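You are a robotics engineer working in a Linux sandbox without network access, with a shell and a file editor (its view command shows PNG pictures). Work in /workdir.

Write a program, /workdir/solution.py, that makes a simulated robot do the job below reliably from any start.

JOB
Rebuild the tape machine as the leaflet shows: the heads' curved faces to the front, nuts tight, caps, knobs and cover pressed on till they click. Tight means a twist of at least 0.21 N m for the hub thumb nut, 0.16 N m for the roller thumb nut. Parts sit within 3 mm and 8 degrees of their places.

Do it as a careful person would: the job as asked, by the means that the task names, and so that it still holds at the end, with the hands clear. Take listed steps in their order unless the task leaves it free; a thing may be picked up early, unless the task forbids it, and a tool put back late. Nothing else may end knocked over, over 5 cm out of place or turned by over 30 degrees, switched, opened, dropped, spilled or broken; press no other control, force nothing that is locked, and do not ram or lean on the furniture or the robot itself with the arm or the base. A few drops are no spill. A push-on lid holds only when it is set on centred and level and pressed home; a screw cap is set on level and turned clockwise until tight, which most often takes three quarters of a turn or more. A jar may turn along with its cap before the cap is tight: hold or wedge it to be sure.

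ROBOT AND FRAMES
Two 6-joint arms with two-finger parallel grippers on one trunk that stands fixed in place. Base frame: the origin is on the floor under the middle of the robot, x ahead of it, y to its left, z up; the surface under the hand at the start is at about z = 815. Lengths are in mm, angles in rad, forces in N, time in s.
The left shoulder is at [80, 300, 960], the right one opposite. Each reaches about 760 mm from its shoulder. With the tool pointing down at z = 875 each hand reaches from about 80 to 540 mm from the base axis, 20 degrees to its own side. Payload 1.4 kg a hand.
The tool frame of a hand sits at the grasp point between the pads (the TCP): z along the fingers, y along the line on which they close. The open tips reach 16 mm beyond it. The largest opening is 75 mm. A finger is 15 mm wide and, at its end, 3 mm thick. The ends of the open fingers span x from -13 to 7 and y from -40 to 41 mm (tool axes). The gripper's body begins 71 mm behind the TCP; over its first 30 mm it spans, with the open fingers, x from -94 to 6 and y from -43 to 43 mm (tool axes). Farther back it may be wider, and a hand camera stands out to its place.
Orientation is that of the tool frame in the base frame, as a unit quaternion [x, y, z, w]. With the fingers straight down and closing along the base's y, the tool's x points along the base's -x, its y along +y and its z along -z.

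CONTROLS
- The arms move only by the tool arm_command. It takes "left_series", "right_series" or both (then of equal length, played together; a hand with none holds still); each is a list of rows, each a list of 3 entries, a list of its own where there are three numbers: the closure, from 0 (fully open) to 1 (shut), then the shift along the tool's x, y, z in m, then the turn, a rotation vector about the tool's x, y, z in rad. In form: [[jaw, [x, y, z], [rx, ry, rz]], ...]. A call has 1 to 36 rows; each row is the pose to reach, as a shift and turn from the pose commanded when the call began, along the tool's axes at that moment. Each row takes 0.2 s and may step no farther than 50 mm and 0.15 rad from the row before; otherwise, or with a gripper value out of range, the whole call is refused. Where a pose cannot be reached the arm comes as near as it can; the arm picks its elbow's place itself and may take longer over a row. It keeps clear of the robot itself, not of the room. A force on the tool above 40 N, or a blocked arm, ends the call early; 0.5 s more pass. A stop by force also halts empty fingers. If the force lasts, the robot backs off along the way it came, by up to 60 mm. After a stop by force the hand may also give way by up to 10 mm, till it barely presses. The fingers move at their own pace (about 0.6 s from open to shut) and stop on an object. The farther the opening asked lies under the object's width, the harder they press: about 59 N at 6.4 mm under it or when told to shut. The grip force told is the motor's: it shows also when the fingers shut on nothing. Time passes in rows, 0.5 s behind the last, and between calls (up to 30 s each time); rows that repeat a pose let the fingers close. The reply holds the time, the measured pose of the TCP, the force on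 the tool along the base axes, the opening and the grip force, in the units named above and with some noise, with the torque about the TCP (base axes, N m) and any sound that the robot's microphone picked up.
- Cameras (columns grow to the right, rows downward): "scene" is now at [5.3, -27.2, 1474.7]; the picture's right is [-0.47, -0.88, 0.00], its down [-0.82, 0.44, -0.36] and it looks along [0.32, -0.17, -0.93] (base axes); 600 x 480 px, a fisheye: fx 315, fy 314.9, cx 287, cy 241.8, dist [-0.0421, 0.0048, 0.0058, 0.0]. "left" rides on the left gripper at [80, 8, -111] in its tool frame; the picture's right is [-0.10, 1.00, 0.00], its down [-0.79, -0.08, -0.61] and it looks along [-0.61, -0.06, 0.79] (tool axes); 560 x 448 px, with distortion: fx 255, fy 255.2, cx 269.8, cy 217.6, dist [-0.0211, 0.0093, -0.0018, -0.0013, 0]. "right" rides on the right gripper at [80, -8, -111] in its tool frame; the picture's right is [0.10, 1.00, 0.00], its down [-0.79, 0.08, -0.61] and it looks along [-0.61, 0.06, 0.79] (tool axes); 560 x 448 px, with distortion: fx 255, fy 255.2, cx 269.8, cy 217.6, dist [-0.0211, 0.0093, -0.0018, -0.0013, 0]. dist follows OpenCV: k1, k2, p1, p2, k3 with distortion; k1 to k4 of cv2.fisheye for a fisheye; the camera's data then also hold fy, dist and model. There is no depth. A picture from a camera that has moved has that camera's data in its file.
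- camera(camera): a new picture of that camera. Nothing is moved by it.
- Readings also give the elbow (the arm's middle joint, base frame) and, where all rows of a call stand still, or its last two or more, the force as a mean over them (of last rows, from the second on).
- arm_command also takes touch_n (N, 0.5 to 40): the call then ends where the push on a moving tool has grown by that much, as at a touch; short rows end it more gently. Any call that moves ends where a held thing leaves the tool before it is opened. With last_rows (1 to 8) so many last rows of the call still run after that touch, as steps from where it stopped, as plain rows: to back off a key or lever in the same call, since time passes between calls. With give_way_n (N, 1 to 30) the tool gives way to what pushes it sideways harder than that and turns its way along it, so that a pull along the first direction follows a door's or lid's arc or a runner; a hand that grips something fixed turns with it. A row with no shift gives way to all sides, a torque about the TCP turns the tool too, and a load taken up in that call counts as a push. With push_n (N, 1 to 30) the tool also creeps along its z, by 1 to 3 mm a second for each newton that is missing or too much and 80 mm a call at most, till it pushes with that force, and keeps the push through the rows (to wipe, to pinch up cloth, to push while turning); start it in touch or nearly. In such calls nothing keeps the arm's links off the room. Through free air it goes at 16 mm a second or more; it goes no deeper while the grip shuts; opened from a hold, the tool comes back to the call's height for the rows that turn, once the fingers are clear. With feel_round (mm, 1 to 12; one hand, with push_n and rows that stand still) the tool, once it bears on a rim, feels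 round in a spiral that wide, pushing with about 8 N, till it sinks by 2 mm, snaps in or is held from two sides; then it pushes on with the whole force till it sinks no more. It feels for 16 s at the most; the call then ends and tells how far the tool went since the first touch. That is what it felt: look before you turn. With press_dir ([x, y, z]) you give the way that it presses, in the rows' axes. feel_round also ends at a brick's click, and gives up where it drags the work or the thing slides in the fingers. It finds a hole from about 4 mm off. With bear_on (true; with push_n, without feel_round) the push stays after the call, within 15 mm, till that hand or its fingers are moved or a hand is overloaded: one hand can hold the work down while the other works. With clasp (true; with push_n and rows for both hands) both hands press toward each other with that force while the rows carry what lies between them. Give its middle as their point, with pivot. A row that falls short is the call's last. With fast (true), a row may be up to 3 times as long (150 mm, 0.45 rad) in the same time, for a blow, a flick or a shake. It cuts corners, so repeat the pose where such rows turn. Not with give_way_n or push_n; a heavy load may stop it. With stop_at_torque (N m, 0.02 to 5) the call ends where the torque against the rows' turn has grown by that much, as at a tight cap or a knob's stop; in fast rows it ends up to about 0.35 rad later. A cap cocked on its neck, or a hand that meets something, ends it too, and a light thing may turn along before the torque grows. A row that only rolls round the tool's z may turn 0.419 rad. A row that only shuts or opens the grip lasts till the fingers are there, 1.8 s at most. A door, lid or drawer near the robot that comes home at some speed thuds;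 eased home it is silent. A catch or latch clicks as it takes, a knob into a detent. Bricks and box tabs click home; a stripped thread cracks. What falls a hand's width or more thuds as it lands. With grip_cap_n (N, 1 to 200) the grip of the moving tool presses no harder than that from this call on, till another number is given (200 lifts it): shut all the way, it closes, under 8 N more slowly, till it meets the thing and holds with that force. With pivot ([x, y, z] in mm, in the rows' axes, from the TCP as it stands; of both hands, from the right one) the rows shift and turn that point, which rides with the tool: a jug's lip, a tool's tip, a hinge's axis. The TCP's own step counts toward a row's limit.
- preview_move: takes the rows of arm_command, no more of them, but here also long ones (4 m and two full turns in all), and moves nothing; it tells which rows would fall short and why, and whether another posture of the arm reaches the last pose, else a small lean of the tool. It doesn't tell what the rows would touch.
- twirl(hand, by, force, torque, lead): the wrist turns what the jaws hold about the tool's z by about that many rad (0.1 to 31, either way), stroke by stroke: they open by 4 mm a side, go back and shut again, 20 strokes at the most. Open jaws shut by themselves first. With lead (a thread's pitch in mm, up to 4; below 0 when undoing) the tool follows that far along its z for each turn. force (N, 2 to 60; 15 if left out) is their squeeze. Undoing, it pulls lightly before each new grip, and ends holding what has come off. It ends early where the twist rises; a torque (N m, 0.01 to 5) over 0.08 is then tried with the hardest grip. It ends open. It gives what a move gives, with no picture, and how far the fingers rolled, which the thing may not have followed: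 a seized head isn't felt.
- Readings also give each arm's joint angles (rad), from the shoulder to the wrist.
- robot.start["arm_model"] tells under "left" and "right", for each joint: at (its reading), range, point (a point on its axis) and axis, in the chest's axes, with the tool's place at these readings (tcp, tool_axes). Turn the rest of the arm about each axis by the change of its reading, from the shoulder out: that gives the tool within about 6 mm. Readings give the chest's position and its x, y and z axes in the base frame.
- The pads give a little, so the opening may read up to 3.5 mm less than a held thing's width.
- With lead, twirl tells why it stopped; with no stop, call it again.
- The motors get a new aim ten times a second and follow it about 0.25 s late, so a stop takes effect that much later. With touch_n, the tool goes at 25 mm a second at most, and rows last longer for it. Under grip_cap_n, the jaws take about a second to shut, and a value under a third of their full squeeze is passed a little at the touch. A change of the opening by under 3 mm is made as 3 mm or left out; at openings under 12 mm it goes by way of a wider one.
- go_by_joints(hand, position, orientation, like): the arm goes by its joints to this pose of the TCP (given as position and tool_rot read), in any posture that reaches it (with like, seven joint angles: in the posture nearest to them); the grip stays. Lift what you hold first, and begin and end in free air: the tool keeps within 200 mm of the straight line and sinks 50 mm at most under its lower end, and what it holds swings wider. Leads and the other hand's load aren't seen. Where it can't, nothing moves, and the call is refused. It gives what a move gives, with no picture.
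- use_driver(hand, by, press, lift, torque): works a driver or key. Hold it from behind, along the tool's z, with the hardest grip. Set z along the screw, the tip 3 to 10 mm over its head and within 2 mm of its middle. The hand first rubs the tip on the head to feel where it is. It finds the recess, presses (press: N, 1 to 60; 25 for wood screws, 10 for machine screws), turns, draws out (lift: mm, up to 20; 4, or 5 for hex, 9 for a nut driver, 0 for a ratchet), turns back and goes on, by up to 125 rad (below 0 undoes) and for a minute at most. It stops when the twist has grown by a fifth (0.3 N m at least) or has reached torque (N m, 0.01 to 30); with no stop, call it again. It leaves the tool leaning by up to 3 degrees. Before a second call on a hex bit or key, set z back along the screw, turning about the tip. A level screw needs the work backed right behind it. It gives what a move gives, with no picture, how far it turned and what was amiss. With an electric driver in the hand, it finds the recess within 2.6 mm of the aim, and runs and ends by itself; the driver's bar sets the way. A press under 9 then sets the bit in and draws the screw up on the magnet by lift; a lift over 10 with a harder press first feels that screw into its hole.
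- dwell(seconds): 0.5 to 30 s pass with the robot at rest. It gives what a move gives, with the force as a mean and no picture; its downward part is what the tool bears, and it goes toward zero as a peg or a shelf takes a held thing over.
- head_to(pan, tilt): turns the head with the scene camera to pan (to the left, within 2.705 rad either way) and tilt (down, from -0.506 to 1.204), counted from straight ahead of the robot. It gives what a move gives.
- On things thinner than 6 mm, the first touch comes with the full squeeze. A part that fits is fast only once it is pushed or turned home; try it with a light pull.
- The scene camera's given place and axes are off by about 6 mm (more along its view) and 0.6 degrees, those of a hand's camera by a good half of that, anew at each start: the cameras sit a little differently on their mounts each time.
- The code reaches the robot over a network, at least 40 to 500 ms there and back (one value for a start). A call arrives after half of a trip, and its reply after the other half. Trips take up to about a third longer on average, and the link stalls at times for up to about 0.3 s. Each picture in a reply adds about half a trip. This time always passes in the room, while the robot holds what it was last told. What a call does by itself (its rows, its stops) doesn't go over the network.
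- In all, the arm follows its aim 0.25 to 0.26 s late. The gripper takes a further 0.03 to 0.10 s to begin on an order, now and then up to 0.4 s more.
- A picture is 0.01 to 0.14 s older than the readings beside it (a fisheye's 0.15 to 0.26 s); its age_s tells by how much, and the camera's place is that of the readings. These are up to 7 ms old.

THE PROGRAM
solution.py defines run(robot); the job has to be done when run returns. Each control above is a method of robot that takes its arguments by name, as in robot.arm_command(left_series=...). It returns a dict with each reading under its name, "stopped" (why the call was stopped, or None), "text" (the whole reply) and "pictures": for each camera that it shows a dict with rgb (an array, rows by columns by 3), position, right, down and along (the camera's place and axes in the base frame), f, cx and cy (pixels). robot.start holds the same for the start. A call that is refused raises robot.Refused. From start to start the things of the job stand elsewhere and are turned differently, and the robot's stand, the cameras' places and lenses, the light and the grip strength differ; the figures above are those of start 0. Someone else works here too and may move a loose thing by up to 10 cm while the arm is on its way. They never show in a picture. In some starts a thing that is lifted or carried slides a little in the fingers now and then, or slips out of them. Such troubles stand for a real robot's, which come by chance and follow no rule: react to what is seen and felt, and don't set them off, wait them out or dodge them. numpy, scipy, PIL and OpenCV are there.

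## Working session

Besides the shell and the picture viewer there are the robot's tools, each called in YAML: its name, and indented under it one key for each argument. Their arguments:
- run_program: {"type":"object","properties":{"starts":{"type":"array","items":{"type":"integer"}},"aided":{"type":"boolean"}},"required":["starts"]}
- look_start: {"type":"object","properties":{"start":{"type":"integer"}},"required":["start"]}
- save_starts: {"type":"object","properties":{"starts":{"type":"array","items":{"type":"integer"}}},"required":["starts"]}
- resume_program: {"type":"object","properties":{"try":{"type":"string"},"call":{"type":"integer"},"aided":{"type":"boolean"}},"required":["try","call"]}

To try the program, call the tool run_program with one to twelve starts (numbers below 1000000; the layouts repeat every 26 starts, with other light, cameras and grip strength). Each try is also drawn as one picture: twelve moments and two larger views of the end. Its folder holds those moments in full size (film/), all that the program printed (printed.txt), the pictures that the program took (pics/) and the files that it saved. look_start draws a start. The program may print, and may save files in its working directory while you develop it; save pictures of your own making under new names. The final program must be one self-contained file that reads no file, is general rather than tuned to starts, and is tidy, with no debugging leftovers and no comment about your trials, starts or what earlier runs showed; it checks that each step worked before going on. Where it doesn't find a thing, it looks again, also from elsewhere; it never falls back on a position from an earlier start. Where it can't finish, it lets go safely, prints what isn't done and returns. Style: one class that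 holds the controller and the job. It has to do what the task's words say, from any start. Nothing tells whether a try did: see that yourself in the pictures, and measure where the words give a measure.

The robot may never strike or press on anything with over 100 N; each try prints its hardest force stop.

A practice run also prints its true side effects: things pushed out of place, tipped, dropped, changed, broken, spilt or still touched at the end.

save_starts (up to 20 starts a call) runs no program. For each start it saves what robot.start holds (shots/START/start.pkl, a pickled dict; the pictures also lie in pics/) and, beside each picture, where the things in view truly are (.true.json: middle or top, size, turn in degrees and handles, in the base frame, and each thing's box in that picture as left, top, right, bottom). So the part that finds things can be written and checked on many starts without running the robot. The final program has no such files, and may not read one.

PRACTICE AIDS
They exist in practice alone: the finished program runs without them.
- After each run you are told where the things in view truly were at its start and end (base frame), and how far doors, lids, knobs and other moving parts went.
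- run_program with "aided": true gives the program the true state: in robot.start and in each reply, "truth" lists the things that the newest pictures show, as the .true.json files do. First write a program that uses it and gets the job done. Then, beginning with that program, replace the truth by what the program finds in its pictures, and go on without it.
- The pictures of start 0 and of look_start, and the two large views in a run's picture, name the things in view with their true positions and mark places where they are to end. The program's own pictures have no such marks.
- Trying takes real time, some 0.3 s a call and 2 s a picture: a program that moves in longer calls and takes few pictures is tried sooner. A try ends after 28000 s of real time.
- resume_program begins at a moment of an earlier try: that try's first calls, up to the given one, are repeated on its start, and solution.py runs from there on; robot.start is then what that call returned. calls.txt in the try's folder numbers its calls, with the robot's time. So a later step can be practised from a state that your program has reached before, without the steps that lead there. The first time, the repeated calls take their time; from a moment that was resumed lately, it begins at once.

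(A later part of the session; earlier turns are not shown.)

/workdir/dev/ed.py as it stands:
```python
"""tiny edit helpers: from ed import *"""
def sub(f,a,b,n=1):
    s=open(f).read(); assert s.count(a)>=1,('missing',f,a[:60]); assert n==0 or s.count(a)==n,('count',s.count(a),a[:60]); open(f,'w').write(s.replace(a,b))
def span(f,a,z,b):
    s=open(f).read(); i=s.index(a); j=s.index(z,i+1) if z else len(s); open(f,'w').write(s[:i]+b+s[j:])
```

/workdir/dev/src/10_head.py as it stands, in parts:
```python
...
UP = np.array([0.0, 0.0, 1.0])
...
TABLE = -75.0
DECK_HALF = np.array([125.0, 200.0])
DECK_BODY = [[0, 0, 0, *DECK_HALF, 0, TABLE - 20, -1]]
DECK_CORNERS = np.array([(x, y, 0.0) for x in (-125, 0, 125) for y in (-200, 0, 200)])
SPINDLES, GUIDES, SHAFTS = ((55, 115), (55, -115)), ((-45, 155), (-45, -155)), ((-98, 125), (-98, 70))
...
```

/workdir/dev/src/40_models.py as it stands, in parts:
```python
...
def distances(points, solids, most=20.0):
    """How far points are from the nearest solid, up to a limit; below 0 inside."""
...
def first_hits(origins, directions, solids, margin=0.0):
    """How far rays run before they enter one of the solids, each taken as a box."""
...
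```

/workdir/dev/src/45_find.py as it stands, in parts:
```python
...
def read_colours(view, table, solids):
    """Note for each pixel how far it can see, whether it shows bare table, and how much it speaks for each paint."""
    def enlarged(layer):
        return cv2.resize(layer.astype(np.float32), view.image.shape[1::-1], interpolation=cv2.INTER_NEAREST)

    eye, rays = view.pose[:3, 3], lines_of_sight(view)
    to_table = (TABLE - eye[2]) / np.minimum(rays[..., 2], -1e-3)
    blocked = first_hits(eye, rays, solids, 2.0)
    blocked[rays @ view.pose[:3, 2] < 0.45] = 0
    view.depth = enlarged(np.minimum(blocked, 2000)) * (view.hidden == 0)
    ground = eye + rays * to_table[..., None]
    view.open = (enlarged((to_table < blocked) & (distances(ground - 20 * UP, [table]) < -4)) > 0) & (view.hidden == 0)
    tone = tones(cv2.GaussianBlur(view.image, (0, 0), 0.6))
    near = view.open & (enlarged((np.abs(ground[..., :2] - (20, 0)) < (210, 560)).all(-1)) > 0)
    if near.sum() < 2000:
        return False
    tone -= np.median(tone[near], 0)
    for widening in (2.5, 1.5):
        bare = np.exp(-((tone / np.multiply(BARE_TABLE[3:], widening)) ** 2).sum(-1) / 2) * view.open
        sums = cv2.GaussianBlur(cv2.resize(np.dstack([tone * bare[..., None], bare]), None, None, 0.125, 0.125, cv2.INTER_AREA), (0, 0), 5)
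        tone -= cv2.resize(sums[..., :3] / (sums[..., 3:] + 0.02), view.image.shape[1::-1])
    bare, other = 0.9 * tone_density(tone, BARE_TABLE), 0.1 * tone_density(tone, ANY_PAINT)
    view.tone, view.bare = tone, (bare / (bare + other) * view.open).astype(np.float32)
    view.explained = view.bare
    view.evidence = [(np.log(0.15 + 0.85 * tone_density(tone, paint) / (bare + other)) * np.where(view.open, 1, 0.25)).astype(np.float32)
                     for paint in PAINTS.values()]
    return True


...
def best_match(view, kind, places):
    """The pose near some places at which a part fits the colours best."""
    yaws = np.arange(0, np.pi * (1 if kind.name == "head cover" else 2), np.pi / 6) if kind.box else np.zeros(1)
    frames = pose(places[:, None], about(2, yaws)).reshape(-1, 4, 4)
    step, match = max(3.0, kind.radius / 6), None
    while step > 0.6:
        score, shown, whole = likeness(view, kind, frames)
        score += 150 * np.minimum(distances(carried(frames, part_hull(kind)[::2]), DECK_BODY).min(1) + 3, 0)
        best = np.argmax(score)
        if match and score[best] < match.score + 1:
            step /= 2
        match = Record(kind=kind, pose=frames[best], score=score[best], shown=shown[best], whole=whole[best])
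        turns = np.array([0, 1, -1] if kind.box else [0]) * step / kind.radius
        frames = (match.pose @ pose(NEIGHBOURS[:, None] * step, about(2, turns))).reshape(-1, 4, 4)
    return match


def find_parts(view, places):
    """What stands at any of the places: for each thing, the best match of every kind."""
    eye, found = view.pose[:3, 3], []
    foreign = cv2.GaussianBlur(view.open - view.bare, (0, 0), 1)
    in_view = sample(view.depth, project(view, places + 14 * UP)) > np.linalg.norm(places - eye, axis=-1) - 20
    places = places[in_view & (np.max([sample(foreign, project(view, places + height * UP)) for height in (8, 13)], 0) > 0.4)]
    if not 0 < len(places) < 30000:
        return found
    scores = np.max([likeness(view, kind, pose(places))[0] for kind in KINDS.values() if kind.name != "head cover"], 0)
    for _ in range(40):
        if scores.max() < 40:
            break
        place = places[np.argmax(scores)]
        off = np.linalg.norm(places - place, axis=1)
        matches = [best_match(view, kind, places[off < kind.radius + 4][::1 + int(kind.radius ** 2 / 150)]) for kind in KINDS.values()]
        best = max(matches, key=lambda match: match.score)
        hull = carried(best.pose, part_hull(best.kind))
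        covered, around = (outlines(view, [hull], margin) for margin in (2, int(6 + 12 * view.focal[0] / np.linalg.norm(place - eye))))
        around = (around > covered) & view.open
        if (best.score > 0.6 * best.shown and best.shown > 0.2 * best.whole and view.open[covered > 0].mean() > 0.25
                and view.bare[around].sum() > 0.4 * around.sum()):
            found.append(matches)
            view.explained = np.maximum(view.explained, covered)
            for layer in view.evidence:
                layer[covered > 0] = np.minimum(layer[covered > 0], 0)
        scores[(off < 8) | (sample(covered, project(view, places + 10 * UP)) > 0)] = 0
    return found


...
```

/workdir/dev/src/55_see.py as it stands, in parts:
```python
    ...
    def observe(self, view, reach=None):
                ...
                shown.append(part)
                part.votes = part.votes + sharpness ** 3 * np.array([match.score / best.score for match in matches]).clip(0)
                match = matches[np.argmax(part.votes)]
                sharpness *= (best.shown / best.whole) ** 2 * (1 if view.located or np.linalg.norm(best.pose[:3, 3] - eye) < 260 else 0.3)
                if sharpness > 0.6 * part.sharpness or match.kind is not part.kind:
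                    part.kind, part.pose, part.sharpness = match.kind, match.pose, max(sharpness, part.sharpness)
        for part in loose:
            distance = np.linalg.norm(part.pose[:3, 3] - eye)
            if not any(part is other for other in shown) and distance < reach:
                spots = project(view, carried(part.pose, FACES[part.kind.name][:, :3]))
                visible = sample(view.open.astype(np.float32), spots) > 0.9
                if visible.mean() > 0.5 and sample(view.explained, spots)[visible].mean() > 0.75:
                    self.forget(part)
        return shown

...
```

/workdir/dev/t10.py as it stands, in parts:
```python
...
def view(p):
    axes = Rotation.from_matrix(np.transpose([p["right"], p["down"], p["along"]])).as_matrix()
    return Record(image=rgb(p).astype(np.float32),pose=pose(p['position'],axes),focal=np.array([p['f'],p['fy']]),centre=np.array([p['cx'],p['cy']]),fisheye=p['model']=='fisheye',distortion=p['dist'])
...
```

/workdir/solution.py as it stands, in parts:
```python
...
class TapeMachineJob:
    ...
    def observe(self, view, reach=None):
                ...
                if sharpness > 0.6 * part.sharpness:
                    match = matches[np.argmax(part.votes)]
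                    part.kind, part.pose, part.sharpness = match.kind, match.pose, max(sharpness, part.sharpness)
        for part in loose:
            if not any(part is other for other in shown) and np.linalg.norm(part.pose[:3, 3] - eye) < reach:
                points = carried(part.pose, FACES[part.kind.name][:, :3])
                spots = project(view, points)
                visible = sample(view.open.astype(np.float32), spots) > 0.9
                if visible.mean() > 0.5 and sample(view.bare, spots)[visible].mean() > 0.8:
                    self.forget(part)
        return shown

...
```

View /workdir/dev/m.png

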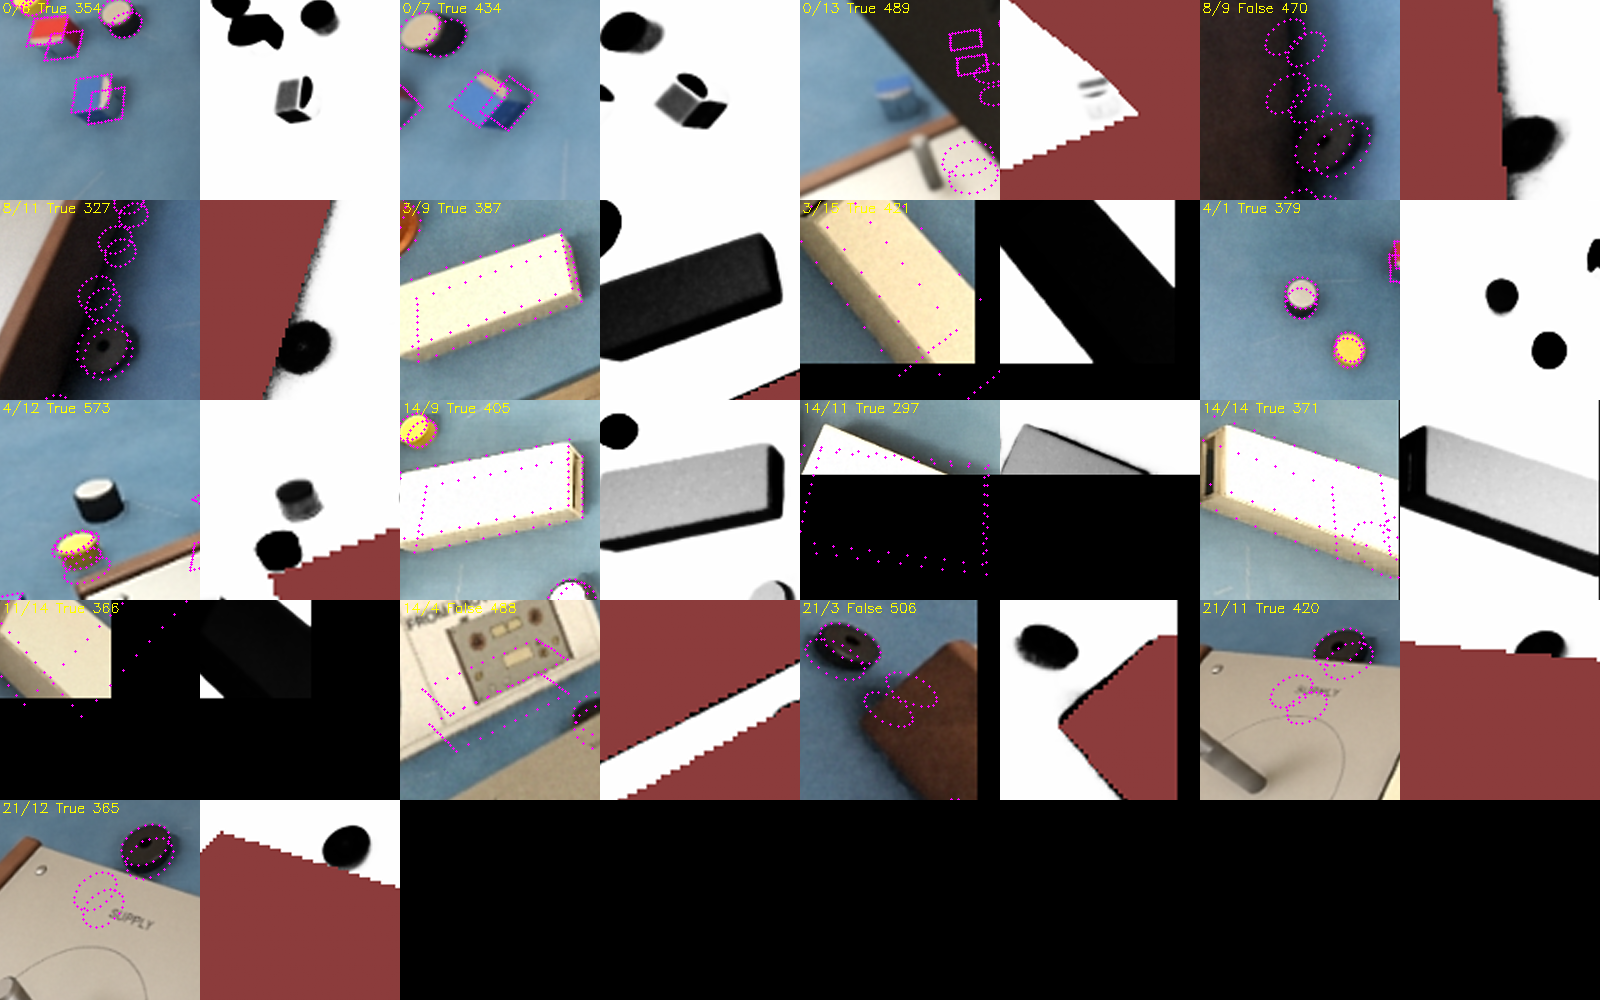

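```bash
cd /workdir/dev; python3 - <<'E'
from ed import *
f='src/45_find.py'
sub(f,"DECK_BODY).min(1)","view.solids).min(1)")
sub('src/10_head.py',"DECK_BODY = [[0, 0, 0, *DECK_HALF, 0, TABLE - 20, -1]]\n","")
sub(f,"    view.open = (enlarged((to_table < blocked) & (distances(ground - 20 * UP, [table]) < -4)) > 0) & (view.hidden == 0)",
"""    view.solids = [[*solid[:6], -999, solid[7]] for solid in solids if solid[6] == TABLE]
    clear = (to_table < first_hits(eye, rays, view.solids, 6 if view.located else 14)) & (to_table < blocked)
    view.open = (enlarged(clear & (distances(ground - 20 * UP, [table]) < -4)) > 0) & (view.hidden == 0)""")
sub(f,"    bare, other = 0.9 *","    tone[view.image.min(2) > 238] = (0.6, 0.5, -0.035)\n    bare, other = 0.9 *")
sub(f,"view.open[covered > 0].mean() > 0.25","view.open[covered > 0].mean() > 0.3")
f='src/55_see.py'
sub(f,"            if not any(part is other for other in shown) and distance < reach:","            if not any(part is other for other in shown) and view.focal[0] / distance > min(0.7, part.sharpness):")
sub(f,"[visible].mean() > 0.75:","[visible].mean() > 0.8:")
E
sed -i 's/view.solids = \[\[\*solid\[:6\], -999, solid\[7\]\] for solid in solids if solid\[6\] == TABLE\]/view.solids = [[*solid[:6], TABLE - 50, solid[7]] for solid in solids if solid[6] == TABLE]/' src/45_find.py
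(OMP_NUM_THREADS=1 python3 t37.py 0 1 2 3 4 5 6 7 8 9 10 11 > a.txt 2>&1 &  OMP_NUM_THREADS=1 python3 t37.py 12 13 14 15 16 17 18 19 20 21 22 23 > b.txt 2>&1; wait); cat a.txt b.txt | sed 's/table \[.*spools//' | cut -c1-260 | paste - - | tr -s ' '
```

```text
0 10s 2 | MISS hub nut[ 36 -225]; pinch roller->hub nut; MISS hub adaptor[155 -37] 	 ==> 
1 10s 2 | MISS reel table[180 92]; MISS hub nut[ 142 -209] 	 ==> MISS hub nut[ 142 -209]
2 10s 2 | MISS guide roller[-140 261]; MISS capstan sleeve[-155 142]; MISS head cover[-141 -349]; EXTRA guide roller[-127 -310] 	 ==> MISS guide roller[-140 261]; MISS capstan sleeve[-155 142]
3 10s 2 | 	 ==> MISS head cover[-151 -332]; EXTRA head cover[-148 -305]
4 10s 2 | off record head 5; pinch roller->hub nut 	 ==> 
5 9s 2 | MISS reel table[144 229]; MISS hub nut[ 32 221] 	 ==> off record head 3
6 10s 2 | 	 ==> 
7 10s 2 | off playback head 6 	 ==> 
8 10s 2 | off record head 7; pinch roller->hub nut 	 ==> EXTRA head cover[-156 -331]
9 10s 2 | pinch roller->hub nut; MISS reel table[167 -43] 	 ==> off guide roller 17; off record head 1; off erase head 6; MISS reel table[167 -43]
10 9s 2 | off record head 5; capstan sleeve->level knob; MISS hub nut[-43 219] 	 ==> 
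11 9s 2 | MISS pinch roller[175 -56] 	 ==> off erase head 4; MISS pinch roller[175 -56]
12 11s 2 | 	 ==> 
13 10s 2 | 	 ==> 
14 10s 2 | MISS reel table[ 176 -181]; roller nut->capstan sleeve 	 ==> off head cover 12
15 10s 2 | MISS reel table[173 91]; capstan sleeve->roller nut 	 ==> MISS reel table[173 91]
16 10s 2 | pinch roller->hub nut 	 ==> off hub adaptor 11; hub nut->reel table
17 10s 2 | MISS reel table[182 133]; off erase head 10; off record head 6; pinch roller->hub nut 	 ==> MISS reel table[182 133]
18 10s 2 | 	 ==> MISS head cover[-143 -290]; EXTRA head cover[-184 -271]
19 10s 2 | MISS reel table[ 181 -152]; off erase head 7; off record head 8; MISS hub nut[ 96 239]; MISS reel table[174 161]; MISS pinch roller[153 64] 	 ==> MISS reel table[174 161]; MISS pinch roller[153 64]; EXTRA hub nut[ -6 -214]; EXTRA level knob[ 49 -208]; EXTRA hub nut[ -53 -212]; EXTRA hub nut[ -90 -212]
20 10s 2 | pinch roller->hub nut 	 ==> 
21 10s 2 | MISS hub nut[176 169]; MISS hub nut[ 95 -249]; hub adaptor->level knob 	 ==> 
22 10s 2 | pinch roller->hub nut; MISS hub nut[140 231] 	 ==> off erase head 7; off record head 2
23 10s 2 | MISS reel table[187 19]; off record head 6; pinch roller->hub nut; MISS capstan sleeve[-83 208] 	 ==> MISS reel table[187 19]; off head cover 11; EXTRA level knob[ -46 -208]
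```

```bash
cd /workdir; ls; ls dev dev/src; wc -l dev/src/*
```

```text
dev
pics
runs
shots
solution.py
start0
dev:
a.txt
aid.py
b.txt
build.py
c.py
cache
cam.py
det0.pkl
det1.pkl
e1.py
e2.py
e3.py
e4.py
e5.py
e6.py
e7.py
ed.py
harness.py
kin.py
layouts.pkl
lib.py
m.png
m1.png
mont.py
o.sh
ov.py
show.py
simplan.py
src
t1.py
t10.py
t11.py
t12.py
t13.py
t14.py
t15.py
t16.py
t17.py
t18.py
t19.py
t2.py
t20.py
t21.py
t22.py
t23.py
t24.py
t25.py
t26.py
t27.py
t28.py
t3.py
t30.py
t31.py
t32.py
t33.py
t34.py
t35.py
t36.py
t37.py
t38.py
t39.py
t4.py
t40.py
t41.py
t42.py
t5.py
t6.py
t7.py
t8.py
t9.py
tones.pkl
track.py
truth.py
views.py

dev/src:
10_head.py
20_geom.py
30_cam.py
40_models.py
45_find.py
50_class.py
55_see.py
60_plan.py
70_act.py
  118 dev/src/10_head.py
  149 dev/src/20_geom.py
  170 dev/src/30_cam.py
  215 dev/src/40_models.py
  193 dev/src/45_find.py
  225 dev/src/50_class.py
  115 dev/src/55_see.py
  169 dev/src/60_plan.py
  260 dev/src/70_act.py
 1614 total
```

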